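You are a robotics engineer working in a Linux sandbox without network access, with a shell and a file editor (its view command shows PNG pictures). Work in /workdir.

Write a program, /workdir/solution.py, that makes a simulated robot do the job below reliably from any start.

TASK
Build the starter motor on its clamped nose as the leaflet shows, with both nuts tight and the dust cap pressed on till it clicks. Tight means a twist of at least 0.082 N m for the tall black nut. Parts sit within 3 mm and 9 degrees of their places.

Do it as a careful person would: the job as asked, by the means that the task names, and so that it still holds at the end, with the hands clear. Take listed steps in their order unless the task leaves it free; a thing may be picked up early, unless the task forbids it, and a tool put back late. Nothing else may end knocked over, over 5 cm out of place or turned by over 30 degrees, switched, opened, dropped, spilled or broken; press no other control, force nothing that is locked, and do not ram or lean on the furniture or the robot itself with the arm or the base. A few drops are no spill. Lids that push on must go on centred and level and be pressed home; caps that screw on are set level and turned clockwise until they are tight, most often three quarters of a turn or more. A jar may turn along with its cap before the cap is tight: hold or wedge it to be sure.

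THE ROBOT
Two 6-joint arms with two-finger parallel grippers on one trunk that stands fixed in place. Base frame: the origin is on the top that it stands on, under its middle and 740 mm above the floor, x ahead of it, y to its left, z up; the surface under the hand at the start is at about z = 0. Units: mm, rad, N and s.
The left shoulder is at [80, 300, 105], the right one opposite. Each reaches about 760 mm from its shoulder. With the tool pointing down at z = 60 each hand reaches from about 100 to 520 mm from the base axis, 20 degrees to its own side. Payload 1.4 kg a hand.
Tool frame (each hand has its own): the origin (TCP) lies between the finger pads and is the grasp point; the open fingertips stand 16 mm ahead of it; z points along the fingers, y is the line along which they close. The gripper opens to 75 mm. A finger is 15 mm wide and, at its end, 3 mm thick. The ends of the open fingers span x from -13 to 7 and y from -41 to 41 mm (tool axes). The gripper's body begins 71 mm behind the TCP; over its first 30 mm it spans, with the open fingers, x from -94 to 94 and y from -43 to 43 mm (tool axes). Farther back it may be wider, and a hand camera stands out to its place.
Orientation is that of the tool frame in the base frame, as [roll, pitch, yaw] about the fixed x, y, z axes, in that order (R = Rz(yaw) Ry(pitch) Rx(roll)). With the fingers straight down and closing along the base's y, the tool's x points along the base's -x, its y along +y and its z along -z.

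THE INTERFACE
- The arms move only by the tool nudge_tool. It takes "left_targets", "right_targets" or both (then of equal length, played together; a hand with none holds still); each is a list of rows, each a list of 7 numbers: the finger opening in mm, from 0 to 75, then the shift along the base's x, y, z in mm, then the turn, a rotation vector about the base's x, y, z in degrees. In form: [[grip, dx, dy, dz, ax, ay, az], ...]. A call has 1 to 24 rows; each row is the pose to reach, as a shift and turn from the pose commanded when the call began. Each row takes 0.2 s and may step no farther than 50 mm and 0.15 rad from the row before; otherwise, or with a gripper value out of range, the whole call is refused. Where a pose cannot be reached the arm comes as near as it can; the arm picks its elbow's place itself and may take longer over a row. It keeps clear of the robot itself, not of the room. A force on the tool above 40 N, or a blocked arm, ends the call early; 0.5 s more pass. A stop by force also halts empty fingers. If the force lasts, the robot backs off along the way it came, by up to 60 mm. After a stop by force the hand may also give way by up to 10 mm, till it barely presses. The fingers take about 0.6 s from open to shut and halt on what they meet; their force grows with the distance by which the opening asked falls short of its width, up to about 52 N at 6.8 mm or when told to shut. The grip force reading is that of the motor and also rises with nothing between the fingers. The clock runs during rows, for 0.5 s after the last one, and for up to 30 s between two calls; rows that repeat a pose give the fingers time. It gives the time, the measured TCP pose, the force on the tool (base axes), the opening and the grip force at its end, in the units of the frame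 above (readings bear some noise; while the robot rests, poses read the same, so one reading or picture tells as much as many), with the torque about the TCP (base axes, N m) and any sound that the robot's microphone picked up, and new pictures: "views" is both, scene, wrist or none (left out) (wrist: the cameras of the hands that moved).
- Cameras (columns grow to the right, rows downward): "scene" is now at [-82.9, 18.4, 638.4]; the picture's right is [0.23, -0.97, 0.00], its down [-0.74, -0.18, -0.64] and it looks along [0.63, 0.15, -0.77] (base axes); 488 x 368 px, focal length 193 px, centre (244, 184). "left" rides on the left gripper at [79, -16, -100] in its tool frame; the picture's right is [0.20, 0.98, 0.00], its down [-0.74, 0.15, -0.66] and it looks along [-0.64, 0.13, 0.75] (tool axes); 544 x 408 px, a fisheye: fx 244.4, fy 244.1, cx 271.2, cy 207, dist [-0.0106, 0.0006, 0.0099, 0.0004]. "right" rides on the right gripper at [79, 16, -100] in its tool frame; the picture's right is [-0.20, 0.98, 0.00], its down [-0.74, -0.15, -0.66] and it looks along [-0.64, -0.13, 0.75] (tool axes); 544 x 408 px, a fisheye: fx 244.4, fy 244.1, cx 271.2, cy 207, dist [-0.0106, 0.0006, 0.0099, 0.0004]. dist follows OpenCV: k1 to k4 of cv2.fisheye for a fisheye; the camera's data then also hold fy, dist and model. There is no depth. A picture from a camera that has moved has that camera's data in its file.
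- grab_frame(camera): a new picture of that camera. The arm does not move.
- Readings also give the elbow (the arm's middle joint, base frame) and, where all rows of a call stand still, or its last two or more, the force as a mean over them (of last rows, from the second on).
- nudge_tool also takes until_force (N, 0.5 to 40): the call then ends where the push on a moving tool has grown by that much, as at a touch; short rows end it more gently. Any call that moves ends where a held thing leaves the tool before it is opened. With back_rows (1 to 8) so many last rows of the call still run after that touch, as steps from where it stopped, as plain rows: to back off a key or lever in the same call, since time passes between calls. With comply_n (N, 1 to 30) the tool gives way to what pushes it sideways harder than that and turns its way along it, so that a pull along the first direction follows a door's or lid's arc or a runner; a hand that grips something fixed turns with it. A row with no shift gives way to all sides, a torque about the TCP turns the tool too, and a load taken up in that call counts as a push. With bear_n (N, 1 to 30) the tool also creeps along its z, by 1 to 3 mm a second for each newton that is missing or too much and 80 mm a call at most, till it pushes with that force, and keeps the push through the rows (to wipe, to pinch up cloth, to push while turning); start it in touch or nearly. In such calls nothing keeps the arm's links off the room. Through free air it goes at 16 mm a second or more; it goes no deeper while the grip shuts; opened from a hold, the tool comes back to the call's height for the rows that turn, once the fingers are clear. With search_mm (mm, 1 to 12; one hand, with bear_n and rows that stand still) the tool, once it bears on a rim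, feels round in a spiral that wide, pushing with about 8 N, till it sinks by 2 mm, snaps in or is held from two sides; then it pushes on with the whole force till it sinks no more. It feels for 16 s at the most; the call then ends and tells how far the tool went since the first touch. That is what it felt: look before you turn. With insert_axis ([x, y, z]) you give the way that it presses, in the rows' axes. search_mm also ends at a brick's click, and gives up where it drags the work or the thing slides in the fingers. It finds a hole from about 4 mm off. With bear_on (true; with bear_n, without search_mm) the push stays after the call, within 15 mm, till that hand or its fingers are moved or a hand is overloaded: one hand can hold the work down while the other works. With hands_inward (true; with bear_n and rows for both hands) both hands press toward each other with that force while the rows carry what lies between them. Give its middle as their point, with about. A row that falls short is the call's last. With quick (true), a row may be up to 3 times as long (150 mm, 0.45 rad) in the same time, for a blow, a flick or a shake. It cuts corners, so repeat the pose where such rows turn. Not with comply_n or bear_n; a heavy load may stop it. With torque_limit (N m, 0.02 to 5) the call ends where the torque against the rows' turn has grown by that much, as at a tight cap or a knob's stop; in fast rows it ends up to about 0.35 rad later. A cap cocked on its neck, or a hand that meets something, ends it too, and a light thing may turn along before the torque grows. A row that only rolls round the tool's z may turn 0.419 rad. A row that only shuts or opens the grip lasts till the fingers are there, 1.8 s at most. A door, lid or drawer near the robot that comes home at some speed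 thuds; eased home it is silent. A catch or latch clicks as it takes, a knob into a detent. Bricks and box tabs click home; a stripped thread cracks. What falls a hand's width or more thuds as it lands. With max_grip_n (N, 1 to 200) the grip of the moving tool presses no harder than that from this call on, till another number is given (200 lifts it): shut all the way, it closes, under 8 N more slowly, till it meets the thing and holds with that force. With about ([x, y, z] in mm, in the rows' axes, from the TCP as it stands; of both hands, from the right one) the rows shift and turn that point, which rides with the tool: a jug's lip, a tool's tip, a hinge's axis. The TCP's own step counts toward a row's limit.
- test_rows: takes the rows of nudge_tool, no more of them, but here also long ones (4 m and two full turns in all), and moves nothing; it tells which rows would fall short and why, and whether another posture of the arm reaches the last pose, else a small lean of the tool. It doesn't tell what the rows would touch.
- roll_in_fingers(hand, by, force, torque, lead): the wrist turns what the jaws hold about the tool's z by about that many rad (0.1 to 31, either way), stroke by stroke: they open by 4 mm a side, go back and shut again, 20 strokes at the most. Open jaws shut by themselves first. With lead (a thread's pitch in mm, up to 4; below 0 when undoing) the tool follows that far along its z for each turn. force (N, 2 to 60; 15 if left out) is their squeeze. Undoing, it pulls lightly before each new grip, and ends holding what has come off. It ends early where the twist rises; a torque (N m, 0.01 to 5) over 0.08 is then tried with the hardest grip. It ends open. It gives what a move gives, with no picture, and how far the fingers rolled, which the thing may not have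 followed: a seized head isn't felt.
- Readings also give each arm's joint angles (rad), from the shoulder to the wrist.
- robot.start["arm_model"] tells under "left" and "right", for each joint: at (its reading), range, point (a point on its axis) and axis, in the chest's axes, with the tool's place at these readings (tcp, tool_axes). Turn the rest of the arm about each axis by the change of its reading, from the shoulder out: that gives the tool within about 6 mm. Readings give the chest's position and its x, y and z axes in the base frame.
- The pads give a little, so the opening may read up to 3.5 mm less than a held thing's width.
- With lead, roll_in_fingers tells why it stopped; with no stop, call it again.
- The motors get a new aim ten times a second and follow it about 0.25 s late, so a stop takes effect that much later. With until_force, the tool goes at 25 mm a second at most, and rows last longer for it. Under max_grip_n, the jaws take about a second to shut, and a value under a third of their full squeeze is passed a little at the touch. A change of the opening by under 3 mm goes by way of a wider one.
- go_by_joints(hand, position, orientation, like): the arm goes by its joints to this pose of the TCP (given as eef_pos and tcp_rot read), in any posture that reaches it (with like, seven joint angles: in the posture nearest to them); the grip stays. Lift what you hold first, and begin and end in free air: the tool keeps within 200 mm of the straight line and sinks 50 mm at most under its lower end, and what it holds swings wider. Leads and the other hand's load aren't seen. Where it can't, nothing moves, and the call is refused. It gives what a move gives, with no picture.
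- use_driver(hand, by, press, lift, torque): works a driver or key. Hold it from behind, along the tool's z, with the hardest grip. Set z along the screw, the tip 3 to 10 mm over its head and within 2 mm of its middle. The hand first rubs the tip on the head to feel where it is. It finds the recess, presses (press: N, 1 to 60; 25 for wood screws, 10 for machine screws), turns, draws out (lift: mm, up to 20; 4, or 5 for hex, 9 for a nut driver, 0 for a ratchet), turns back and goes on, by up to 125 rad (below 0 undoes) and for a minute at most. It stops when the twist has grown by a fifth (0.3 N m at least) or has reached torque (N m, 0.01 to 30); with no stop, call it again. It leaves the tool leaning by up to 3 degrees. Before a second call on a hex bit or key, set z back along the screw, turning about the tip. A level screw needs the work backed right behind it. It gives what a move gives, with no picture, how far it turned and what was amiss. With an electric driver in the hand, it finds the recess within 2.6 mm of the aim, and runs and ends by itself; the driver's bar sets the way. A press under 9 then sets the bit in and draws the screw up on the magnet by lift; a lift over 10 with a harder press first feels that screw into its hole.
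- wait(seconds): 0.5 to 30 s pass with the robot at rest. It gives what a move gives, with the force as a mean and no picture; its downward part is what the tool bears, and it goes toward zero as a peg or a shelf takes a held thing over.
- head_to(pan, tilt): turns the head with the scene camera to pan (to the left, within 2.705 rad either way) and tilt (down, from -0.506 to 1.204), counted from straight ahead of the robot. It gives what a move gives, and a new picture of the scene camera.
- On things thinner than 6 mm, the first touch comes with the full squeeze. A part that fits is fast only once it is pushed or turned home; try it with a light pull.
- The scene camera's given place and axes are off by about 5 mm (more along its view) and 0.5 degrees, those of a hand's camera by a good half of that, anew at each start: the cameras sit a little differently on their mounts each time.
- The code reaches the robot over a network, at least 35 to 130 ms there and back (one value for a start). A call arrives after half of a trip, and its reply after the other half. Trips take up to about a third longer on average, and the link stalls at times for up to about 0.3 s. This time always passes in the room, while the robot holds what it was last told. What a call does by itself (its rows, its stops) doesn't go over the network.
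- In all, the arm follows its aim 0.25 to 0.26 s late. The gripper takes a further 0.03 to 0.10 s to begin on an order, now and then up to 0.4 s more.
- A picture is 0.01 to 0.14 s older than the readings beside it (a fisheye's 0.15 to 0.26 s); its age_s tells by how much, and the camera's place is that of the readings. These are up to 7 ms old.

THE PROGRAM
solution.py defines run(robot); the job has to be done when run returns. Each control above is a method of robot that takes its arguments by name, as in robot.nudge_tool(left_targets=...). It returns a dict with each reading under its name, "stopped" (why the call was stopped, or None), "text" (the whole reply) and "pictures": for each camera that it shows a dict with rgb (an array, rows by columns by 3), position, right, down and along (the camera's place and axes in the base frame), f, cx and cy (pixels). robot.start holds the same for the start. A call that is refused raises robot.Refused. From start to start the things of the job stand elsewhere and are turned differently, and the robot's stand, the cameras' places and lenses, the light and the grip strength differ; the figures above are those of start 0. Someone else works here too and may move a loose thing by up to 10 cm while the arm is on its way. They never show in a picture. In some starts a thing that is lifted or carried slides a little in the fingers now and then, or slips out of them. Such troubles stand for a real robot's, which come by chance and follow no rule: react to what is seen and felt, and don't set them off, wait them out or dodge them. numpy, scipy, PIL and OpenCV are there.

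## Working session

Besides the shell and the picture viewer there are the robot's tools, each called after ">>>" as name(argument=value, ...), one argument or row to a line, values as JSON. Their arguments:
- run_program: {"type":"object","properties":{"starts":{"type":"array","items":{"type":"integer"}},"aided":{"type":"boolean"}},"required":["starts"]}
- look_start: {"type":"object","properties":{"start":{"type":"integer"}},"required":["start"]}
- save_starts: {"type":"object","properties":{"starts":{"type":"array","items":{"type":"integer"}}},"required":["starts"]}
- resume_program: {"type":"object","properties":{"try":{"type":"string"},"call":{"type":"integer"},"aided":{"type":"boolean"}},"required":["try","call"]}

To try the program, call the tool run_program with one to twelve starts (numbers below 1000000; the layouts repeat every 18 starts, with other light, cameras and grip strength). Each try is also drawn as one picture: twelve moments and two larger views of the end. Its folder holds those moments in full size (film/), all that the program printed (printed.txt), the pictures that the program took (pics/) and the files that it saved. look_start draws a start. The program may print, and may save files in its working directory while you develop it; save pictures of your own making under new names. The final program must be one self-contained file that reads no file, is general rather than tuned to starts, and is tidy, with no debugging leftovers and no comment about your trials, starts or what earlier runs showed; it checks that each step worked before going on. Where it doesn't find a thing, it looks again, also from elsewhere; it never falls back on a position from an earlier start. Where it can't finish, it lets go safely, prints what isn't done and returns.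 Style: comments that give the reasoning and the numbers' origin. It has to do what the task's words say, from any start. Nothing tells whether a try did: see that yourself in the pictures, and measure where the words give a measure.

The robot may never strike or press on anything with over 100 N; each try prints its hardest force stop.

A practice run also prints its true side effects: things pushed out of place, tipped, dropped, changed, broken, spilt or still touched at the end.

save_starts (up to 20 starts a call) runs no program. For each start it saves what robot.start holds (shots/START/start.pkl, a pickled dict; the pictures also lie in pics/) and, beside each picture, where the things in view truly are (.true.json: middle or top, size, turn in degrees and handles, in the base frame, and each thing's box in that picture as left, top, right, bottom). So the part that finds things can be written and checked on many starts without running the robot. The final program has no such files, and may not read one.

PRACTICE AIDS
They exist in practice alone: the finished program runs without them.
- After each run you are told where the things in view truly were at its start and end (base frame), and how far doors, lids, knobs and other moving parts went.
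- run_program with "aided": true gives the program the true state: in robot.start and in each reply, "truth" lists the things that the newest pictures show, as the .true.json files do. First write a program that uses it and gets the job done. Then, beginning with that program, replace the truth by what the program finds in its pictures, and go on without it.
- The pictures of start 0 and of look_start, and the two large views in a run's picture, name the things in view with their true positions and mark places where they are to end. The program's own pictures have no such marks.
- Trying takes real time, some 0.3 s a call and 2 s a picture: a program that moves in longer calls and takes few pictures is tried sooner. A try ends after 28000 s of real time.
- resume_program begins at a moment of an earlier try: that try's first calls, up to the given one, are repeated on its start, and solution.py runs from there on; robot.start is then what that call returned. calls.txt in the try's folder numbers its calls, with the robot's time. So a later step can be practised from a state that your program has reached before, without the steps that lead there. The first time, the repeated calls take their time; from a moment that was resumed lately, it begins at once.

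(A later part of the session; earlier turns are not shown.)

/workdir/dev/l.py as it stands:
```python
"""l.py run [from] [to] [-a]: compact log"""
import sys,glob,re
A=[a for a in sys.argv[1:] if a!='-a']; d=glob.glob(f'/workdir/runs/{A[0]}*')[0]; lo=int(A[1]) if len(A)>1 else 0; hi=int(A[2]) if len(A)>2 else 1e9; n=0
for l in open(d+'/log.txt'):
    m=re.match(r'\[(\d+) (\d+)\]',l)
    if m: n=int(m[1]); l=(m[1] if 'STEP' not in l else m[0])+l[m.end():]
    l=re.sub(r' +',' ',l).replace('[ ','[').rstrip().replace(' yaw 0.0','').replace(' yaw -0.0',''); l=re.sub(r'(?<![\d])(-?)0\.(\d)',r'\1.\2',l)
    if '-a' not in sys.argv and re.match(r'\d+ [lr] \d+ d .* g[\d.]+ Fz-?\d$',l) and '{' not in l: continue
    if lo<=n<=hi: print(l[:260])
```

>>> run_program(
  starts=[19,20,21,22],
)

```text
start 19: the program ran to its end; ended at 193 s after 97 calls; force stops 0; side effects: none; picture: runs/027_start19/film.png
truly, at the start (base frame, mm): large black bearing middle [125.0, -66.0, 5.0], turned -37.0 degrees; green starter gasket middle [171.0, 252.0, 12.0], turned -88.0 degrees; starter armature middle [347.0, 213.0, 54.0], turned 93.0 degrees; black magnet can middle [416.0, 293.0, 25.0], turned -90.0 degrees; brown brush plate middle [159.0, 124.0, 5.0], turned 100.0 degrees; carbon brush middle [364.0, 123.0, 8.0], turned 154.0 degrees; carbon brush middle [366.0, -242.0, 8.0], turned -29.0 degrees; red thrust washer middle [274.0, -111.0, 15.0], turned -104.0 degrees; alloy end cover middle [372.0, -124.0, 14.0], turned -67.0 degrees; small blue bearing middle [366.0, -284.0, 5.0], turned 37.0 degrees; steel stud washer middle [263.0, -153.0, 15.0], turned -104.0 degrees; steel stud washer middle [253.0, -196.0, 15.0], turned -104.0 degrees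; tall black nut middle [337.0, 33.0, 6.0], turned 157.0 degrees; tall black nut middle [528.0, -243.0, 6.0], turned 148.0 degrees; orange dust cap middle [94.0, -141.0, 7.0], turned 137.0 degrees; five-pole core middle [335.0, -426.0, 6.0], turned -76.0 degrees
truly, at the end (base frame, mm): large black bearing middle [248.0, 30.0, 53.0], turned 30.0 degrees; green starter gasket middle [171.0, 252.0, 12.0], turned -88.0 degrees; starter armature middle [347.0, 213.0, 54.0], turned 93.0 degrees; black magnet can middle [416.0, 293.0, 25.0], turned -90.0 degrees; brown brush plate middle [159.0, 124.0, 5.0], turned 100.0 degrees; carbon brush middle [364.0, 123.0, 8.0], turned 154.0 degrees; carbon brush middle [136.0, -21.0, 8.0], turned -38.0 degrees; carbon brush middle [366.0, -242.0, 8.0], turned -29.0 degrees; red thrust washer middle [274.0, -111.0, 15.0], turned -104.0 degrees; alloy end cover middle [372.0, -124.0, 14.0], turned -67.0 degrees; small blue bearing middle [366.0, -284.0, 5.0], turned 37.0 degrees; steel stud washer middle [263.0, -153.0, 15.0], turned -104.0 degrees; steel stud washer middle [253.0, -196.0, 15.0], turned -104.0 degrees; tall black nut middle [528.0, -243.0, 6.0], turned 148.0 degrees; orange dust cap middle [94.0, -141.0, 7.0], turned 137.0 degrees; copper lighting coil middle [223.0, -395.0, 15.0], turned 177.0 degrees
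Trying again: the right arm fell short
Trying again: the right arm fell short
Trying again: the right arm fell short
Trying again: the right arm fell short
Trying again: the right arm fell short
Trying again: the left arm was stopped: stopped in row 16 (left hand): the arm was blocked (arm near the robot's body); the commanded pose is now the measured one
Trying again: the right arm fell short
Trying again: the right arm fell short
Trying again: the left arm fell short
Stopped: the left arm fell short. Not done: green starter gasket, starter armature, black magnet can, brown brush plate, carbon brush, carbon brush, carbon brush, carbon brush, red thrust washer, alloy end cover, small blue bearing, steel stud washer, steel stud washer, tall black nut, tall black nut, orange dust cap

start 20: the program ran to its end; ended at 231 s after 148 calls; force stops 0; side effects: sm bearing is still touched; picture: runs/027_start20/film.png
truly, at the start (base frame, mm): large black bearing middle [449.0, 161.0, 5.0], turned 49.0 degrees; green starter gasket middle [257.0, 391.0, 12.0], turned -106.0 degrees; starter armature middle [275.0, 264.0, 54.0], turned -108.0 degrees; black magnet can middle [167.0, 180.0, 25.0], turned 177.0 degrees; brown brush plate middle [471.0, 285.0, 5.0], turned 95.0 degrees; carbon brush middle [345.0, -117.0, 8.0], turned -34.0 degrees; carbon brush middle [322.0, 290.0, 8.0], turned -176.0 degrees; carbon brush middle [352.0, 26.0, 8.0], turned 58.0 degrees; alloy end cover middle [240.0, 78.0, 14.0], turned -83.0 degrees; small blue bearing middle [489.0, 45.0, 5.0], turned 124.0 degrees; tall black nut middle [389.0, -188.0, 6.0], turned -75.0 degrees; tall black nut middle [307.0, -226.0, 6.0], turned 122.0 degrees; orange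 dust cap middle [469.0, -112.0, 7.0], turned 109.0 degrees; armature holder middle [378.0, 285.0, 16.0], turned -90.0 degrees; five-pole core middle [435.0, -326.0, 6.0], turned -76.0 degrees; copper lighting coil middle [323.0, -295.0, 15.0], turned 177.0 degrees
truly, at the end (base frame, mm): large black bearing middle [347.0, 130.0, 58.0], turned 130.0 degrees; starter armature middle [275.0, 264.0, 54.0], turned -108.0 degrees; black magnet can middle [167.0, 180.0, 25.0], turned 177.0 degrees; brown brush plate middle [471.0, 285.0, 5.0], turned 95.0 degrees; carbon brush middle [345.0, -117.0, 8.0], turned -34.0 degrees; carbon brush middle [322.0, 290.0, 8.0], turned -176.0 degrees; carbon brush middle [352.0, 26.0, 8.0], turned 58.0 degrees; red thrust washer middle [296.0, -12.0, 15.0], turned -113.0 degrees; alloy end cover middle [240.0, 78.0, 14.0], turned -83.0 degrees; small blue bearing middle [489.0, 45.0, 5.0], turned 124.0 degrees; tall black nut middle [389.0, -188.0, 6.0], turned -75.0 degrees; tall black nut middle [307.0, -226.0, 6.0], turned 122.0 degrees; orange dust cap middle [469.0, -112.0, 7.0], turned 109.0 degrees; armature holder middle [378.0, 285.0, 16.0], turned -90.0 degrees; pegged washer holder middle [278.0, -53.0, 9.0], turned -113.0 degrees; starter leaflet middle [625.0, 140.0, 133.0], turned -91.0 degrees
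Trying again: the right arm fell short
Trying again: the large black bearing won't go in
f.recover()
    ~~~~~~~~~~~~^^
  File "solution.py", line 1786, in recover
    self.put_down(next(plans))
                  ~~~~^^^^^^^
StopIteration

start 21: the program ran to its end; ended at 1570 s after 1026 calls; force stops 0; side effects: none; picture: runs/027_start21/film.png
truly, at the start (base frame, mm): large black bearing middle [492.0, -8.0, 5.0], turned -117.0 degrees; green starter gasket middle [220.0, 289.0, 12.0], turned -110.0 degrees; starter armature middle [282.0, -57.0, 54.0], turned -28.0 degrees; black magnet can middle [194.0, 184.0, 25.0], turned 105.0 degrees; brown brush plate middle [396.0, 288.0, 5.0], turned -164.0 degrees; carbon brush middle [340.0, -281.0, 8.0], turned -113.0 degrees; carbon brush middle [281.0, -162.0, 8.0], turned 57.0 degrees; carbon brush middle [297.0, 110.0, 8.0], turned 111.0 degrees; red thrust washer middle [394.0, -89.0, 15.0], turned -123.0 degrees; alloy end cover middle [135.0, -51.0, 14.0], turned -51.0 degrees; small blue bearing middle [487.0, -92.0, 5.0], turned 79.0 degrees; steel stud washer middle [370.0, -127.0, 15.0], turned -123.0 degrees; steel stud washer middle [347.0, -164.0, 15.0], turned -123.0 degrees; tall black nut middle [500.0, 127.0, 6.0], turned 24.0 degrees; tall black nut middle [550.0, -218.0, 6.0], turned 106.0 degrees; orange dust cap middle [227.0, -158.0, 7.0], turned -86.0 degrees
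truly, at the end (base frame, mm): green starter gasket middle [348.0, 30.0, 51.0], turned 91.0 degrees; black magnet can middle [348.0, 31.0, 77.0], turned 89.0 degrees; brown brush plate middle [348.0, 30.0, 106.0], turned 90.0 degrees; alloy end cover middle [349.0, 30.0, 118.0], turned -90.0 degrees; steel stud washer middle [349.0, 66.0, 129.0], turned -125.0 degrees; steel stud washer middle [349.0, -6.0, 129.0], turned -115.0 degrees; tall black nut middle [348.0, 66.0, 135.0], turned -34.0 degrees; tall black nut middle [348.0, -6.0, 135.0], turned 0.0 degrees; orange dust cap middle [349.0, 30.0, 135.0], turned -55.0 degrees; copper lighting coil middle [263.0, -360.0, 15.0], turned 174.0 degrees; green charging coil middle [263.0, -430.0, 15.0], turned -177.0 degrees; gasket rest middle [220.0, 289.0, 6.0], turned -110.0 degrees; copper lighting coil middle [323.0, -395.0, 15.0], turned 177.0 degrees; green charging coil middle [323.0, -465.0, 15.0], turned -173.0 degrees; cream source coil middle [264.0, -500.0, 18.0], turned -176.0 degrees; armature holder middle [378.0, 185.0, 16.0], turned -90.0 degrees
Trying again: the green starter gasket isn't in the fingers
Trying again: the green starter gasket isn't in the fingers
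Trying again: the brown brush plate isn't in the fingers
Trying again: the brown brush plate isn't where it was
Trying again: the brown brush plate isn't in the fingers
Trying again: the carbon brush isn't in the fingers
The motor is built.

start 22: the program ran to its end; ended at 522 s after 406 calls; force stops 0; side effects: none; picture: runs/027_start22/film.png
truly, at the start (base frame, mm): large black bearing middle [254.0, -119.0, 5.0], turned -170.0 degrees; green starter gasket middle [336.0, 291.0, 12.0], turned -94.0 degrees; starter armature middle [314.0, -55.0, 54.0], turned -120.0 degrees; black magnet can middle [489.0, 309.0, 25.0], turned -81.0 degrees; brown brush plate middle [158.0, 117.0, 5.0], turned 145.0 degrees; carbon brush middle [434.0, -33.0, 8.0], turned -160.0 degrees; carbon brush middle [369.0, -83.0, 8.0], turned -79.0 degrees; red thrust washer middle [314.0, -141.0, 15.0], turned -84.0 degrees; alloy end cover middle [446.0, -108.0, 14.0], turned -40.0 degrees; small blue bearing middle [105.0, -67.0, 5.0], turned 179.0 degrees; steel stud washer middle [318.0, -185.0, 15.0], turned -84.0 degrees; steel stud washer middle [323.0, -229.0, 15.0], turned -84.0 degrees; tall black nut middle [308.0, 116.0, 6.0], turned 90.0 degrees; orange dust cap middle [433.0, -238.0, 7.0], turned -92.0 degrees; gasket rest middle [336.0, 291.0, 6.0], turned -94.0 degrees; armature holder middle [378.0, 185.0, 16.0], turned -90.0 degrees
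truly, at the end (base frame, mm): green starter gasket middle [348.0, 30.0, 51.0], turned -90.0 degrees; starter armature middle [515.0, 6.0, 19.0], turned 178.0 degrees; black magnet can middle [348.0, 30.0, 77.0], turned -139.0 degrees; brown brush plate middle [348.0, 30.0, 107.0], turned 90.0 degrees; carbon brush middle [339.0, 21.0, 113.0], turned -135.0 degrees; carbon brush middle [358.0, 20.0, 113.0], turned -45.0 degrees; carbon brush middle [360.0, 41.0, 113.0], turned -134.0 degrees; red thrust washer middle [314.0, -141.0, 15.0], turned -84.0 degrees; alloy end cover middle [446.0, -108.0, 14.0], turned -40.0 degrees; small blue bearing middle [105.0, -67.0, 5.0], turned 179.0 degrees; steel stud washer middle [318.0, -185.0, 15.0], turned -84.0 degrees; steel stud washer middle [323.0, -229.0, 15.0], turned -84.0 degrees; tall black nut middle [308.0, 116.0, 6.0], turned 90.0 degrees; tall black nut middle [229.0, 31.0, 6.0], turned 142.0 degrees; orange dust cap middle [433.0, -238.0, 7.0], turned -92.0 degrees; copper lighting coil middle [263.0, -360.0, 15.0], turned 174.0 degrees
Trying again: the carbon brush isn't where it was
Stopped: no hand can bring the carbon brush to its place. Not done: carbon brush, red thrust washer, alloy end cover, small blue bearing, steel stud washer, steel stud washer, tall black nut, tall black nut, orange dust cap
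```

```bash
cd /workdir/dev; sort -n ../tmp/mem.txt | tail -1; sed -i 's/l\[:260\]/re.sub(r"(?<=\\d)\\.0\\b","",l)[:170]/' l.py; python l.py 027_start19 | head -60; grep -n "" ../runs/027_start19/calls.txt | sed -n 76,84p | cut -c1-250
```

```text
1103
[56 79] STEP 0 large black bearing cpu 22
56 plan 0 left cost 1.8 lean 46
60 like [118.7 -68 5] [-.1 -.7 .0] 0 L37 s37 p67
66 load [-.4 -.2 -1.4] [-.1 9.9 -.0] s49
68 line_up m.5/48 [-2.7 .5 15.9] rot[10 -.5 .0]
70 line_up m2/42 [.7 1.3 7.6]
72 line_up m.6/42 [.4 -.1 7.9]
74 peck m1.1/29 [-1.4 .4 1.8]
76 sink m4/33 [4.2 1.9 -1.1]
79 g m3.2/37
79 SEAT -1.5 s31 p52
[79 129] STEP 1 green starter gasket cpu 24
79 plan 1 right cost .8 lean 25
82 PRINT Trying again: the right arm fell short
[82 143] STEP 1 green starter gasket cpu 26
82 plan 1 right cost .8 lean 25
83 PRINT Trying again: the right arm fell short
[83 145] STEP 1 green starter gasket cpu 27
83 plan 1 right cost .9 lean 32
84 PRINT Trying again: the right arm fell short
[84 146] STEP 1 green starter gasket cpu 27
84 plan 1 right cost .9 lean 32
85 PRINT Trying again: the right arm fell short
[85 148] STEP 1 green starter gasket cpu 28
85 plan 1 right cost 1 lean 40
86 PRINT Trying again: the right arm fell short
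[86 149] STEP 1 green starter gasket cpu 29
86 plan 1 left cost 1 lean 18
89 l 18 d [-39.1 -99.2 -233.9] 111 g68 Fz-2 stopped in row 16 (left hand): the arm was blocked (arm near the robot's body); the commanded pose is now the measured one sto
89 PRINT Trying again: the left arm was stopped: stopped in row 16 (left hand): the arm was blocked (arm near the robot's body); the commanded pose is now the measured on
[89 162] STEP 1 green starter gasket cpu 30
89 plan 1 right cost 1 lean 32
90 l 16 d [20.7 89 206.7] 96 g68 Fz-2 stops so far:1
92 PRINT Trying again: the right arm fell short
[92 175] STEP 1 green starter gasket cpu 31
92 plan 1 right cost 1 lean 25
93 PRINT Trying again: the right arm fell short
[93 176] STEP 1 green starter gasket cpu 32
93 plan 1 left cost 1 lean 10
95 r 33 d [70.2 -604.9 197.8] 82 g68 Fz2 stops so far:1
96 PRINT Trying again: the left arm fell short
96 PRINT Stopped: the left arm fell short. Not done: green starter gasket, starter armature, black magnet can, brown brush plate, carbon brush, carbon brush, carbon brush
97 l 17 d [33.8 99.6 224.4] 107 g68 Fz-3 stops so far:1
97 END cpu 33
76:76 126.5 s grab_frame
77:77 127.8 s nudge_tool
78:78 129.2 s nudge_tool
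79:79 129.2 s grab_frame
80:80 135.1 s nudge_tool
81:81 140.8 s nudge_tool
82:82 143.3 s nudge_tool
83:83 144.9 s nudge_tool
84:84 146.4 s nudge_tool
```

```bash
cd /workdir/dev; python l.py 027_start20 0 100; python l.py 027_start22 | grep -A32 "STEP 2 "
```

```text
[56 82] STEP 0 large black bearing cpu 29
56 plan 0 right cost 2.2 lean 46
57 PRINT Trying again: the right arm fell short
[57 111] STEP 0 large black bearing cpu 30
57 plan 0 left cost 2.3 lean 46
60 like [442.7 180.7 5] [-1 .1 .0] 0 L39 s39 p64
65 load [2.7 .2 .1] [.0 -.3 -.0] s33
68 line_up m1.5/48 [1.9 -1.9 20.1]
70 line_up m1/46 [-2.2 -1.3 11.2]
70 load [.3 -.1 1.6] [-.5 8.5 -.0] s42 [-1.9 -1.3 12.7] rot[8.8 .0 .0]
72 line_up m.9/39 [-2.5 .4 9.3]
74 line_up m.7/41 [-.8 .1 9.2]
76 peck m.9/41 [1.9 -.1 4.7]
79 line_up m.6/46 [1.2 .9 17.1]
81 line_up m.9/40 [.1 .7 9.3]
83 peck m1.2/35 [3.8 .2 3.2]
86 line_up m1.2/46 [-.8 -.2 17.1]
88 line_up m1.4/41 [-.8 -.5 9.8]
90 peck m1.4/33 [4.6 .6 4.4]
93 line_up m1.7/46 [-.0 .8 17.4]
95 line_up m.5/41 [.4 -1.3 9]
97 line_up m.5/41 [.3 -1.3 9]
99 line_up m.4/40 [.2 -.9 9.1]
[133 190] STEP 2 starter armature cpu 34
133 plan 2 right cost .1 lean 25
136 like [309.1 -56.1 53.5] [-1.2 .1 .0] 0 L44 s44 p68
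142 load [1.5 -.3 .1] [-.1 -.7 .0] s43
144 line_up m2.1/27 [-4.3 2 34.2]
146 line_up m.9/26 [-.7 .0 32.3]
148 line_up m.4/27 [.3 -2.4 30.5]
150 line_up m.5/26 [.6 -3.2 30.1]
152 peck m.5/38 [2 -4.7 19.5]
153 r 6 d [-.2 .8 -19.6] 1 {'until_force': 9} g19.3 Fz-5 TOUCH 3 stopped in row 3 (right hand):the force on the tool changed by as much as was asked; the commanded pose n
155 sink m1.2/40 [1.7 -5.4 17.1] rot[-.4 1.8 .0]
157 r 6 d [-.2 .4 -18] 1 {'until_force': 9} g19.3 Fz-4 TOUCH 3 stopped in row 3 (right hand):the force on the tool changed by as much as was asked; the commanded pose now
159 sink m.3/38 [2.4 -5.8 17] rot[-1 3.9 .0]
161 r 6 d [-.2 .4 -18] 0 {'until_force': 9} g19.1 Fz-2 TOUCH 2 stopped in row 2 (right hand):the force on the tool changed by as much as was asked; the commanded pose now
163 sink m.3/39 [1.7 -6.1 17.4] rot[-1.5 4.3 .0]
165 r 6 d [-.1 .5 -18.4] 0 {'until_force': 9} g19.1 Fz-4 TOUCH 2 stopped in row 2 (right hand):the force on the tool changed by as much as was asked; the commanded pose n
167 sink m.3/38 [2.6 -6.2 17.4] rot[-1.4 4.4 .0]
169 r 6 d [-.2 .4 -18.3] 0 {'until_force': 9} g19.1 Fz-4 TOUCH 2 stopped in row 2 (right hand):the force on the tool changed by as much as was asked; the commanded pose n
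171 sink m.3/39 [2.8 -6.5 17.3] rot[-2.1 5 .0]
173 r 6 d [-.2 .4 -18.3] 0 {'until_force': 9} g19.1 Fz-4 TOUCH 2 stopped in row 2 (right hand):the force on the tool changed by as much as was asked; the commanded pose n
175 sink m1.3/37 [3.1 -6.7 17.5] rot[-2.2 5 -.0]
177 r 6 d [-.1 .4 -18.5] 0 {'until_force': 9} g19.1 Fz-3 TOUCH 2 stopped in row 2 (right hand):the force on the tool changed by as much as was asked; the commanded pose n
179 sink m1.4/38 [3.7 -6.7 17.6] rot[-2.2 5.2 -.0]
181 r 6 d [-.1 .4 -18.6] 0 {'until_force': 9} g19.1 Fz-2 TOUCH 2 stopped in row 2 (right hand):the force on the tool changed by as much as was asked; the commanded pose n
183 sink m1/38 [2.4 -7.2 17.7] rot[-2.6 5.6 -.0]
186 line_up m1.6/36 [-3.3 3.7 35.8]
188 line_up m.7/39 [-2.8 1.9 30.7]
188 load [-2.8 -.1 .1] [-.0 2.1 .0] s30 [-5.6 1.8 30.9] rot[2.5 -.5 .0]
190 line_up m.4/38 [-3.1 1.4 30.4]
192 line_up m.5/36 [-3.1 1.1 30.3]
194 peck m1/32 [3.4 -2.4 22.2]
195 r 7 d [-.8 1.2 -20.2] 1 {'until_force': 9} g19.1 Fz0 TOUCH 7 stopped in row 7 (right hand):the force on the tool changed by as much as was asked; the commanded pose n
197 sink m3.4/27
```

```bash
cd /workdir/dev; wc -l src/*.py; cat src/a_geometry.py src/b_shapes.py src/c_parts.py
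```

```text
  220 src/a_geometry.py
  133 src/b_shapes.py
  103 src/c_parts.py
  218 src/d_views.py
  140 src/e_fit.py
  105 src/f_find.py
  185 src/g_arm.py
  141 src/h_plan.py
  176 src/i_fit.py
  129 src/j_nut.py
  263 src/k_job.py
 1813 total
"""Builds the starter motor on its clamped nose.

The arms read their own pose only to about a centimetre, while the parts fit with half a
millimetre of play. So the program first calibrates both arms on the mottled bench top and maps
it, and from then on steers by the hand cameras: outline models of the part and of the motor are
fitted to the same picture, and the hand makes good the difference. Touch tells how deep a part
went. Lengths are in mm and angles in rad; a pose is a 4x4 matrix in the frame of the map, whose
plane z = 0 is the bench top.
"""
import itertools
from collections import namedtuple

import cv2
import numpy as np
from scipy.spatial import ConvexHull, KDTree
from scipy.spatial.transform import Rotation

# ---------------------------------------------------------------------------------------------
# Poses
# ---------------------------------------------------------------------------------------------
X, Y, Z = 0, 1, 2
DEG = np.pi / 180


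def shift(x=0.0, y=0.0, z=0.0):
    """A translation; arrays give a stack of poses, here and in the functions below."""
    pose = np.tile(np.eye(4), np.broadcast(x, y, z).shape + (1, 1))
    pose[..., X, 3], pose[..., Y, 3], pose[..., Z, 3] = x, y, z
    return pose


def turn(axis, angle):
    pose = np.tile(np.eye(4), np.shape(angle) + (1, 1))
    i, j = (axis + 1) % 3, (axis + 2) % 3
    pose[..., i, i] = pose[..., j, j] = np.cos(angle)
    pose[..., j, i] = np.sin(angle)
    pose[..., i, j] = -pose[..., j, i]
    return pose


def inverse(pose):
    return np.linalg.inv(pose)


def apply(pose, points):
    return np.asarray(points, float) @ pose[:3, :3].T + pose[:3, 3]


def from_vector(vector):
    """The pose for a shift and a rotation vector."""
    pose = shift(*vector[:3])
    pose[:3, :3] = cv2.Rodrigues(np.array(vector[3:], float))[0]
    return pose


def difference(to, start):
    """Shift and rotation vector, in the map's axes, that lead from one pose to another."""
    rotation = to[..., :3, :3] @ np.swapaxes(start[..., :3, :3], -1, -2)
    return np.concatenate([to[..., :3, 3] - start[..., :3, 3],
                           Rotation.from_matrix(rotation).as_rotvec()], -1)


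def moved(pose, step):
    """The reverse of difference()."""
    return about(pose[:3, 3], from_vector(step)) @ pose


def about(point, move):
    """The same move with its turn taken about a point."""
    return shift(*point) @ move @ shift(*-point)


def length(vectors):
    return np.linalg.norm(vectors, axis=-1)


def unit(vectors):
    return vectors / (length(vectors)[..., None] + 1e-12)


def yaw_of(pose):
    return np.arctan2(pose[Y, X], pose[X, X])


def tilt_of(pose):
    return np.arccos(np.clip(pose[Z, Z], -1, 1))


def hand_pose(heading, lean):
    """Fingers down, their tips swung toward the heading by the lean; the camera trails."""
    return turn(Z, heading) @ turn(Y, np.pi - lean)


# ---------------------------------------------------------------------------------------------
# Kinematics. The lengths and ranges are those of robot.start["arm_model"], restated for the
# arm stretched straight up, so that both arms share them.
# ---------------------------------------------------------------------------------------------
SHOULDER = np.array([60.1, 300.0, 105.0])
AXES = (Z, Y, Y, Y, X, Z)
LINKS = shift([20.2, 0, -60, 0, 0, 44.05], 0, [0, 264, 244.8, 73.9, 0, 166.35])
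JOINT_MIN = np.array([-2.583, -1.536, 0.035, -1.536, -1.536, -2.059])
JOINT_MAX = np.array([2.583, 2.059, 3.054, 1.536, 1.536, 2.059])


def chain(base, joints):
    """The frames at the six joints and, last, that of the tool."""
    frames = [np.broadcast_to(base, joints.shape[:-1] + (4, 4))]
    for i, axis in enumerate(AXES):
        frames.append(frames[-1] @ turn(axis, joints[..., i]) @ LINKS[i])
    return np.stack(frames, -3)


def solve_joints(base, tool):
    """Joint angles for a tool pose, elbow up; NaN beyond the arm's length.

    The last two axes meet in the plane of the arm, which leaves a planar two-link problem."""
    wrist = inverse(base) @ tool @ inverse(LINKS[5])
    swing = np.arctan2(wrist[..., Y, 3], wrist[..., X, 3])
    wrist = inverse(LINKS[0]) @ turn(Z, -swing) @ wrist
    pitch = np.arctan2(wrist[..., X, Z], wrist[..., Z, Z]) % (2 * np.pi)
    out = wrist[..., X, 3] - LINKS[3, Z, 3] * np.sin(pitch)
    up = wrist[..., Z, 3] - LINKS[3, Z, 3] * np.cos(pitch)
    upper, fore = length(LINKS[1:3, :3, 3])
    with np.errstate(invalid="ignore"):
        bend = np.arccos((out ** 2 + up ** 2 - upper ** 2 - fore ** 2) / (2 * upper * fore))
    shoulder = np.arctan2(out, up) - np.arctan2(fore * np.sin(bend), upper + fore * np.cos(bend))
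    elbow = bend - np.arctan2(LINKS[2, X, 3], LINKS[2, Z, 3])
    return np.stack([swing, shoulder, elbow, pitch - shoulder - elbow,
                     -np.arcsin(np.clip(wrist[..., Y, Z], -1, 1)),
                     np.arctan2(wrist[..., Y, X], wrist[..., Y, Y])], -1)


def joint_margin(joints):
    margin = np.minimum(joints - JOINT_MIN, JOINT_MAX - joints).min(-1)
    return np.nan_to_num(margin, nan=-1.0)


def gravity_torques(joints):
    """N m on each joint, for rough link masses; the calibration scales their effect."""
    frames = chain(np.eye(4), joints)
    at = frames[:, :3, 3]
    centres = np.vstack([(at[:5] + at[1:6]) / 2, apply(frames[6], [-25, 0, -95])])
    weights = np.outer([0, 1.3, 0.9, 0.46, 0.37, 0.8], [0, 0, -9.81e-3])
    return np.array([np.cross(centres[i:] - at[i], weights[i:]).sum(0) @ frames[i, :3, axis]
                     for i, axis in enumerate(AXES)])


class ArmModel:
    """Where an arm truly is, given its readings.

    Its errors: zero offsets of the joints, the seat of the base, the seat of the camera, the
    joints' give per N m, and the slack of the wrist joints, which falls to the loaded side."""
    OFFSET, BASE, MOUNT, GIVE, SLACK = (slice(i, i + 6) for i in range(0, 30, 6))
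    USUAL = np.r_[np.zeros(6), 0, 0, 0, 0, -0.015, 0, np.zeros(6),
                  0, 0.0007, 0.0003, 0.0037, 0.002, 0.002, 0, 0, 0, [0.0023] * 3]
    SPREAD = np.r_[0.025, 0.01, 0.01, 0.025, 0.025, 0.025, 2, 2, 2, 0.006, 0.006, 0,
                   [2.5] * 3, [0.003] * 3, 0, 0.0003, 0.0003, [0.0015] * 3, 0, 0, 0, [0.001] * 3]
    # What no calibration removes: above all the first joint's slack, which gravity doesn't load.
    SCATTER = np.array([0.0022, 0.0008, 0.0008, 0.001, 0.0015, 0.0015])

    def __init__(self, side, mount):
        self.nominal_base = shift(*SHOULDER * (1, 1 if side == "left" else -1, 1))
        self.nominal_mount = mount
        self.errors = self.USUAL.copy()
        self.doubt = np.diag(self.SPREAD)       # columns: the errors' one-sigma directions

    def base(self, errors=None):
        return self.nominal_base @ from_vector((self.errors if errors is None else errors)[self.BASE])

    def mount(self, errors=None):
        return self.nominal_mount @ from_vector((self.errors if errors is None else errors)[self.MOUNT])

    def bend(self, torques, errors):
        return (errors[self.OFFSET] + errors[self.GIVE] * torques
                + errors[self.SLACK] * np.tanh(torques / 0.1))

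    def true_joints(self, read):
        return read + self.bend(gravity_torques(read), self.errors)

    def read_joints(self, true):
        guess = true - self.errors[self.OFFSET]
        return true - self.bend(gravity_torques(guess), self.errors)

    def camera(self, read, scatter=0.0):
        return chain(self.base(), self.true_joints(read) + scatter)[6] @ self.mount()

    def camera_doubt(self, read):
        """How the camera moves for one sigma of each doubt, and then of each joint's scatter."""
        small = 1e-3
        torques = gravity_torques(read)
        trials = self.errors + small * np.vstack([self.doubt.T, np.zeros((6, len(self.errors)))])
        joints = np.array([read + self.bend(torques, errors) for errors in trials])
        joints[-6:] += small * np.diag(self.SCATTER)
        tools = chain(np.array([self.base(errors) for errors in trials]), joints)[:, 6]
        cameras = tools @ np.array([self.mount(errors) for errors in trials])
        return difference(cameras, self.camera(read)).T / small


class Lens:
    """OpenCV's fisheye model."""

    def __init__(self, picture):
        self.focal = np.array([picture["f"], picture["fy"]])
        self.centre = np.array([picture["cx"], picture["cy"]])
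        self.stretch = np.r_[picture["dist"][::-1], 1]

    def project(self, points):
        radius = np.hypot(points[..., X], points[..., Y]) + 1e-9
        angle = np.arctan2(radius, points[..., Z])
        scale = angle * np.polyval(self.stretch, angle ** 2) / radius
        return points[..., :2] * scale[..., None] * self.focal + self.centre

    def rays(self, pixels):
        flat = (pixels - self.centre) / self.focal
        angle = radius = length(flat)
        for _ in range(6):
            angle = radius / np.polyval(self.stretch, angle ** 2)
        return np.concatenate([unit(flat) * np.sin(angle)[..., None], np.cos(angle)[..., None]], -1)


# ---------------------------------------------------------------------------------------------
# Shapes
# ---------------------------------------------------------------------------------------------
class Solid:
    """A convex body."""

    def __init__(self, corners):
        self.corners = np.array(corners, float)
        planes = np.unique(ConvexHull(self.corners).equations.round(5), axis=0)
        self.normals, self.offsets = planes[:, :3].T, planes[:, 3]
        self.low, self.high = self.corners.min(0), self.corners.max(0)

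    def distance(self, points):
        """Never more than the true distance; negative inside."""
        return (points @ self.normals + self.offsets).max(-1)

    def crossing(self, points, eye):
        """At which fractions of their way the lines from the points to the eye enter and leave."""
        rate = (eye - points) @ self.normals + 1e-9
        at = -(points @ self.normals + self.offsets + 0.03) / rate
        return np.where(rate < 0, at, 0).max(1).clip(0), np.where(rate > 0, at, 1).min(1)

    def hides(self, points, eye):
        return np.less(*self.crossing(points, eye))


def block(xs, ys, zs):
    return list(itertools.product(xs, ys, zs))


def outline(circles, count):
    """Corners of the convex line round some circles (x, y, radius), counter-clockwise."""
    circles = np.array(circles, float)
    angles = (np.arange(count) + 0.01) * 2 * np.pi / count
    outward = np.c_[np.cos(angles), np.sin(angles)]
    touched = circles[(outward @ circles[:, :2].T + circles[:, 2]).argmax(1)]
    corners = touched[:, :2] + touched[:, 2:] * outward
    return corners[length(corners - np.roll(corners, 1, 0)) > 1e-6]


def along_outline(circles, spacing, z):
    """Evenly spaced points on that line at the height z, and its directions there."""
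    corners = outline(circles, 120)
    corners = np.c_[corners, np.full(len(corners), z)]
    sides = np.roll(corners, -1, 0) - corners
    run = np.r_[0, np.cumsum(length(sides))]
    count = max(6, round(run[-1] / spacing))
    places = (np.arange(count) + 0.5) * run[-1] / count
    side = np.searchsorted(run, places) - 1
    return corners[side] + unit(sides[side]) * (places - run[side])[:, None], unit(sides[side])


class Prism(Solid):
    """An upright prism round some circles, with round holes. A bare number stands for a circle
    about the axis; marks are the radii of rings that show on its top."""

    def __init__(self, circles, bottom, top, holes=(), marks=(), show_foot=True, show_rim=True, spacing=None):
        self.circles = np.array([(0, 0, circles)] if np.isscalar(circles) else circles, float)
        self.holes = [(0, 0, hole) if np.isscalar(hole) else hole for hole in holes]
        self.bottom, self.top, self.show_rim = bottom, top, show_rim
        self.rim = outline(self.circles, 120)
        super().__init__([(*corner, z) for corner in outline(self.circles, 24) for z in (bottom, top)])
        self.spacing = spacing or np.clip(length(self.high - self.low) / 35, 0.8, 3)
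        self.width = np.ptp(self.corners @ self.normals[:, abs(self.normals[Z]) < 0.5], axis=0).min()
        lines = [(self.circles, top, 1, 1), (self.circles, bottom, 1, -1)][:show_rim * (1 + show_foot)]
        lines += [([hole], z, -1, up) for hole in self.holes for z, up in ((top, 1), (bottom, -1))]
        lines += [([(0, 0, mark)], top, 0, 1) for mark in marks]
        rows = [np.zeros((0, 10))]
        for line, z, outward, up in lines:
            points, directions = along_outline(line, self.spacing, z)
            rows.append(np.c_[points, directions, outward * np.cross(directions, [0, 0, 1]),
                              np.full(len(points), up)])
        self.points, self.directions, self.wall_normals, self.up = np.split(np.vstack(rows), [3, 6, 9], 1)

    def hides(self, points, eye):
        crossings = self.crossing(points, eye)
        hidden = np.less(*crossings)
        ends = np.array([points + (eye - points) * at[:, None] for at in crossings])
        for *centre, radius in self.holes:
            hidden &= length(ends[..., :2] - centre).max(0) > radius + 0.03
        return hidden

    def edges(self, eye):
        """Points on its edges and contour as seen from the eye, and the lines' directions."""
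        if length(eye) > 150 * self.width:          # under two pixels wide
            return np.zeros((2, 0, 3))
        sight = eye - self.points
        # Where a wall looks thinner than about four pixels, its crease blurs into the contour.
        crease = ((sight * self.wall_normals).sum(1) > 0) & (sight[:, Z] * self.up[:, 0] > 0)
        thin = (self.top - self.bottom) * (sight * self.wall_normals).sum(1) < 0.015 * length(sight) ** 2
        uprights = self.rim
        if self.circles[0, 2] > 0:
            spokes = self.rim - eye[:2]
            ahead = spokes.mean(0)
            bearing = np.arctan2(spokes @ (-ahead[Y], ahead[X]), spokes @ ahead)
            uprights = self.rim[[bearing.argmin(), bearing.argmax()]]
        heights = np.arange(self.bottom + 1, self.top - 0.9, self.spacing) if self.show_rim else []
        walls = np.c_[np.repeat(uprights, len(heights), 0), np.tile(heights, len(uprights))]
        keep = ~(crease & thin)
        return (np.vstack([self.points[keep], walls]),
                np.vstack([self.directions[keep], np.tile([0, 0, 1.0], (len(walls), 1))]))

    def skin(self):
        """Points on its wall, some 5 mm apart, to keep the hand away from."""
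        heights = np.linspace(self.top, self.bottom, 1 + int((self.top - self.bottom + 2) / 6))
        return np.vstack([along_outline(self.circles, 5, z)[0] for z in heights])


STUD = 36.0     # from the motor's axis to either stud, along the x of the nose


def at_studs(radius):
    return [(STUD, 0, radius), (-STUD, 0, radius)]


def flange(radius, ear):
    return [(0, 0, radius)] + at_studs(ear)


def rectangle(xs, ys, angle=0.0):
    return apply(turn(Z, angle), block(xs, ys, [0]))


def hand_solids(gap, mount):
    """The fingers, the gripper's body, its motor and the camera on its stalk, in tool axes."""
    finger = np.array(block((-6, 6), (0, 2.5), [16]) + block([7], (0, 25), [-57])
                      + block([-83], (0, 12), [-60]) + block((-83, 7), (0, 6), [-70])) + (0, gap / 2, 0)
    motor = [(*corner, z) for corner in outline([(-44, 0, 34)], 8) for z in (-90, -200)]
    camera = [*apply(mount, block((-10, 10), (-10, 10), (-22, -1))), *block([-20], (-8, 8), (-135, -115))]
    return [Solid(finger), Solid(finger * (1, -1, 1)), Solid(block((-94, 8), (-44, 44), (-92, -67))),
            Solid(motor), Solid(camera)]


# ---------------------------------------------------------------------------------------------
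# The parts. Sizes and colours were measured in close pictures. Each stands on z = 0 the way up
# that it goes in.
# ---------------------------------------------------------------------------------------------
class Kind:
    """What a part looks like.

    paint:    the ranges of lightness, warmth and greenness (see TONES) of its telling colour
    share:    how much of the part shows that colour, at the least
    level:    the height at which the colour lies, if not half way up
    symmetry: how often it repeats round its axis; 0 if it is round
    rack:     what it is laid out on, and how high"""

    def __init__(self, name, prisms, paint=None, share=0.65, level=None, symmetry=0, rack=None):
        self.name, self.prisms, self.share, self.symmetry, self.rack = name, prisms, share, symmetry, rack
        self.paint = paint
        corners = np.vstack([prism.corners for prism in prisms])
        self.hull = corners[ConvexHull(corners).vertices]
        self.height = corners[:, Z].max()
        self.radius = length(corners[:, :2]).max()
        self.middle = np.array([0, 0, self.height / 2])
        self.mark = self.middle if level is None else np.array([0, 0, level])
        self.size = length(corners - self.middle).max()
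        self.skin = np.vstack([prism.skin() for prism in prisms])

    def painted(self, tones):
        low, high = np.transpose(self.paint)
        return cv2.inRange(np.float32(tones), low, high) > 0

    def rests(self):
        """The ways that it can rest on the bench, with its colour over the origin; usual ones first."""
        poses = [shift(z=self.rack[1])] if self.rack else []
        poses.append(np.eye(4))
        if self.height > 1.5 * self.radius and self is not NOSE:
            for roll in [0] + [np.pi / 2] * (self.symmetry == 2):
                lying = turn(Y, np.pi / 2) @ turn(Z, roll) @ shift(*-self.mark)
                poses.append(shift(z=-apply(lying, self.hull)[:, Z].min()) @ lying)
        return poses


BRUSH_ANGLES = np.array([45, 135, 225, 315]) * DEG
BRUSH_HOLDER = [((12.2, 24.5), (4.45, 5.75)), ((12.2, 24.5), (-5.75, -4.45)), ((23.2, 24.5), (-4.45, 4.45))]
HEXAGON = [(6.9 * np.cos(angle), 6.9 * np.sin(angle), 0) for angle in np.arange(6) * 60 * DEG]

PEG = Kind("peg", [Prism(5.5, 0, 14), Prism(2.5, 14, 17)])
GASKET_REST = Kind("gasket rest", [Prism(rectangle((-46, 46), (-20, 20)), 0, 11)])
HOLDER = Kind("armature holder", [Prism(rectangle((-30, 30), (-30, 30)), 0, 32, [5.1])],
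              [(-0.25, 0.4), (0.5, 0.9), (0, 0.1)], level=32, symmetry=4)
NOSE = Kind("nose", [Prism(rectangle((-62, 62), (-45, 45)), 0, 6), Prism(30, 6, 22),
                     Prism(24, 22, 48, [5.1], show_foot=False), Prism(flange(28.6, 8.3), 44, 50, [14]),
                     Prism(19.2, 50, 53, [14]), Prism(15, 48, 53, [13.2], show_rim=False),
                     *(Prism([stud], 50, 144) for stud in at_studs(2.75))],
            [(-1.3, -0.1), (-0.45, -0.15), (-0.06, 0.01)], share=0.1, level=6, symmetry=2)
LARGE_BEARING = Kind("large black bearing", [Prism(12.85, 0.2, 9.9, [5.4], [7.2, 10.7])],
                     [(-1.4, 0.5), (0.005, 0.09), (-0.035, -0.004)], share=0.45, level=9)
GASKET = Kind("green starter gasket", [Prism(flange(28.1, 7.6), 0, 2, [20.6, *at_studs(3.4)])],
              [(-1, 0.5), (-0.3, 0.4), (0.15, 0.7)], symmetry=2, rack=(GASKET_REST, 11))
ARMATURE = Kind("starter armature", [Prism(4.7, 0, 27), Prism(14, 27, 71, show_rim=False),
                                     Prism(18.7, 35.4, 58.7), Prism(9.9, 72, 86, show_foot=False),
                                     Prism(6, 86, 87, show_foot=False), Prism(3.75, 87, 107, show_foot=False)],
                [(-1.3, 0.6), (0.3, 1.4), (-0.35, -0.1)], share=0.5, level=66)
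CAN = Kind("black magnet can", [Prism(27, 0, 50, [20.3])], [(-4, -0.6), (-0.15, 0.1), (-0.08, 0.08)])
PLATE = Kind("brown brush plate", [Prism(flange(28.6, 7.7), 0, 3, [11, *at_studs(3.3)]),
                                   *(Prism(rectangle(*wall, angle), 3, 9, spacing=3)
                                     for angle in BRUSH_ANGLES for wall in BRUSH_HOLDER)],
             [(-1.2, 0.1), (0.4, 1.1), (-0.12, 0.15)], symmetry=2)
BRUSH = Kind("carbon brush", [Prism(rectangle((-5.9, 5.9), (-3.9, 3.9)), 0, 14.8)],
             [(-1.9, -0.3), (0.075, 0.26), (-0.08, 0)], share=0.45, symmetry=2)
RED_WASHER = Kind("red thrust washer", [Prism(8.9, 0, 2, [4.25])],
                  [(-0.9, 0.3), (0.35, 1), (-0.5, -0.17)], rack=(PEG, 14))
COVER = Kind("alloy end cover", [Prism(28.5, 0, 19, [4.7]), Prism(flange(28.5, 9), 19, 23, [4.7, *at_studs(3.3)]),
                                 Prism(13.5, 23, 26.5, [11.6])],
             [(0.08, 0.9), (0, 0.11), (-0.03, 0.01)], level=23, symmetry=2)
SMALL_BEARING = Kind("small blue bearing", [Prism(10.85, 0.2, 8.9, [4.3], [6.2, 8.65])],
                     [(-0.6, 0.5), (-0.9, -0.1), (-0.16, -0.03)], share=0.5, level=9)
WASHER = Kind("steel stud washer", [Prism(8.35, 0, 2, [3.5])],
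              [(0.1, 1), (0, 0.25), (-0.03, 0.02)], share=0.45, rack=(PEG, 14))
NUT = Kind("tall black nut", [Prism(HEXAGON, 0, 11, [3.15])],
           [(-3, -0.5), (-0.16, 0.06), (-0.07, 0.04)], share=0.45, symmetry=6)
CAP = Kind("orange dust cap", [Prism(16.4, 0, 13.5)], [(-1.6, 0.3), (0.95, 2.6), (-0.14, 0.25)])


class Thing:
    def __init__(self, kind, pose):
        self.kind, self.pose = kind, pose

    @property
    def middle(self):
        return apply(self.pose, self.kind.middle)

    @property
    def lying(self):
        return bool(tilt_of(self.pose) > 0.8)

    @property
    def skin(self):
        return apply(self.pose, self.kind.skin)

    def distance(self, points):
        points = apply(inverse(self.pose), points)
        return np.min([prism.distance(points) for prism in self.kind.prisms], 0)
```

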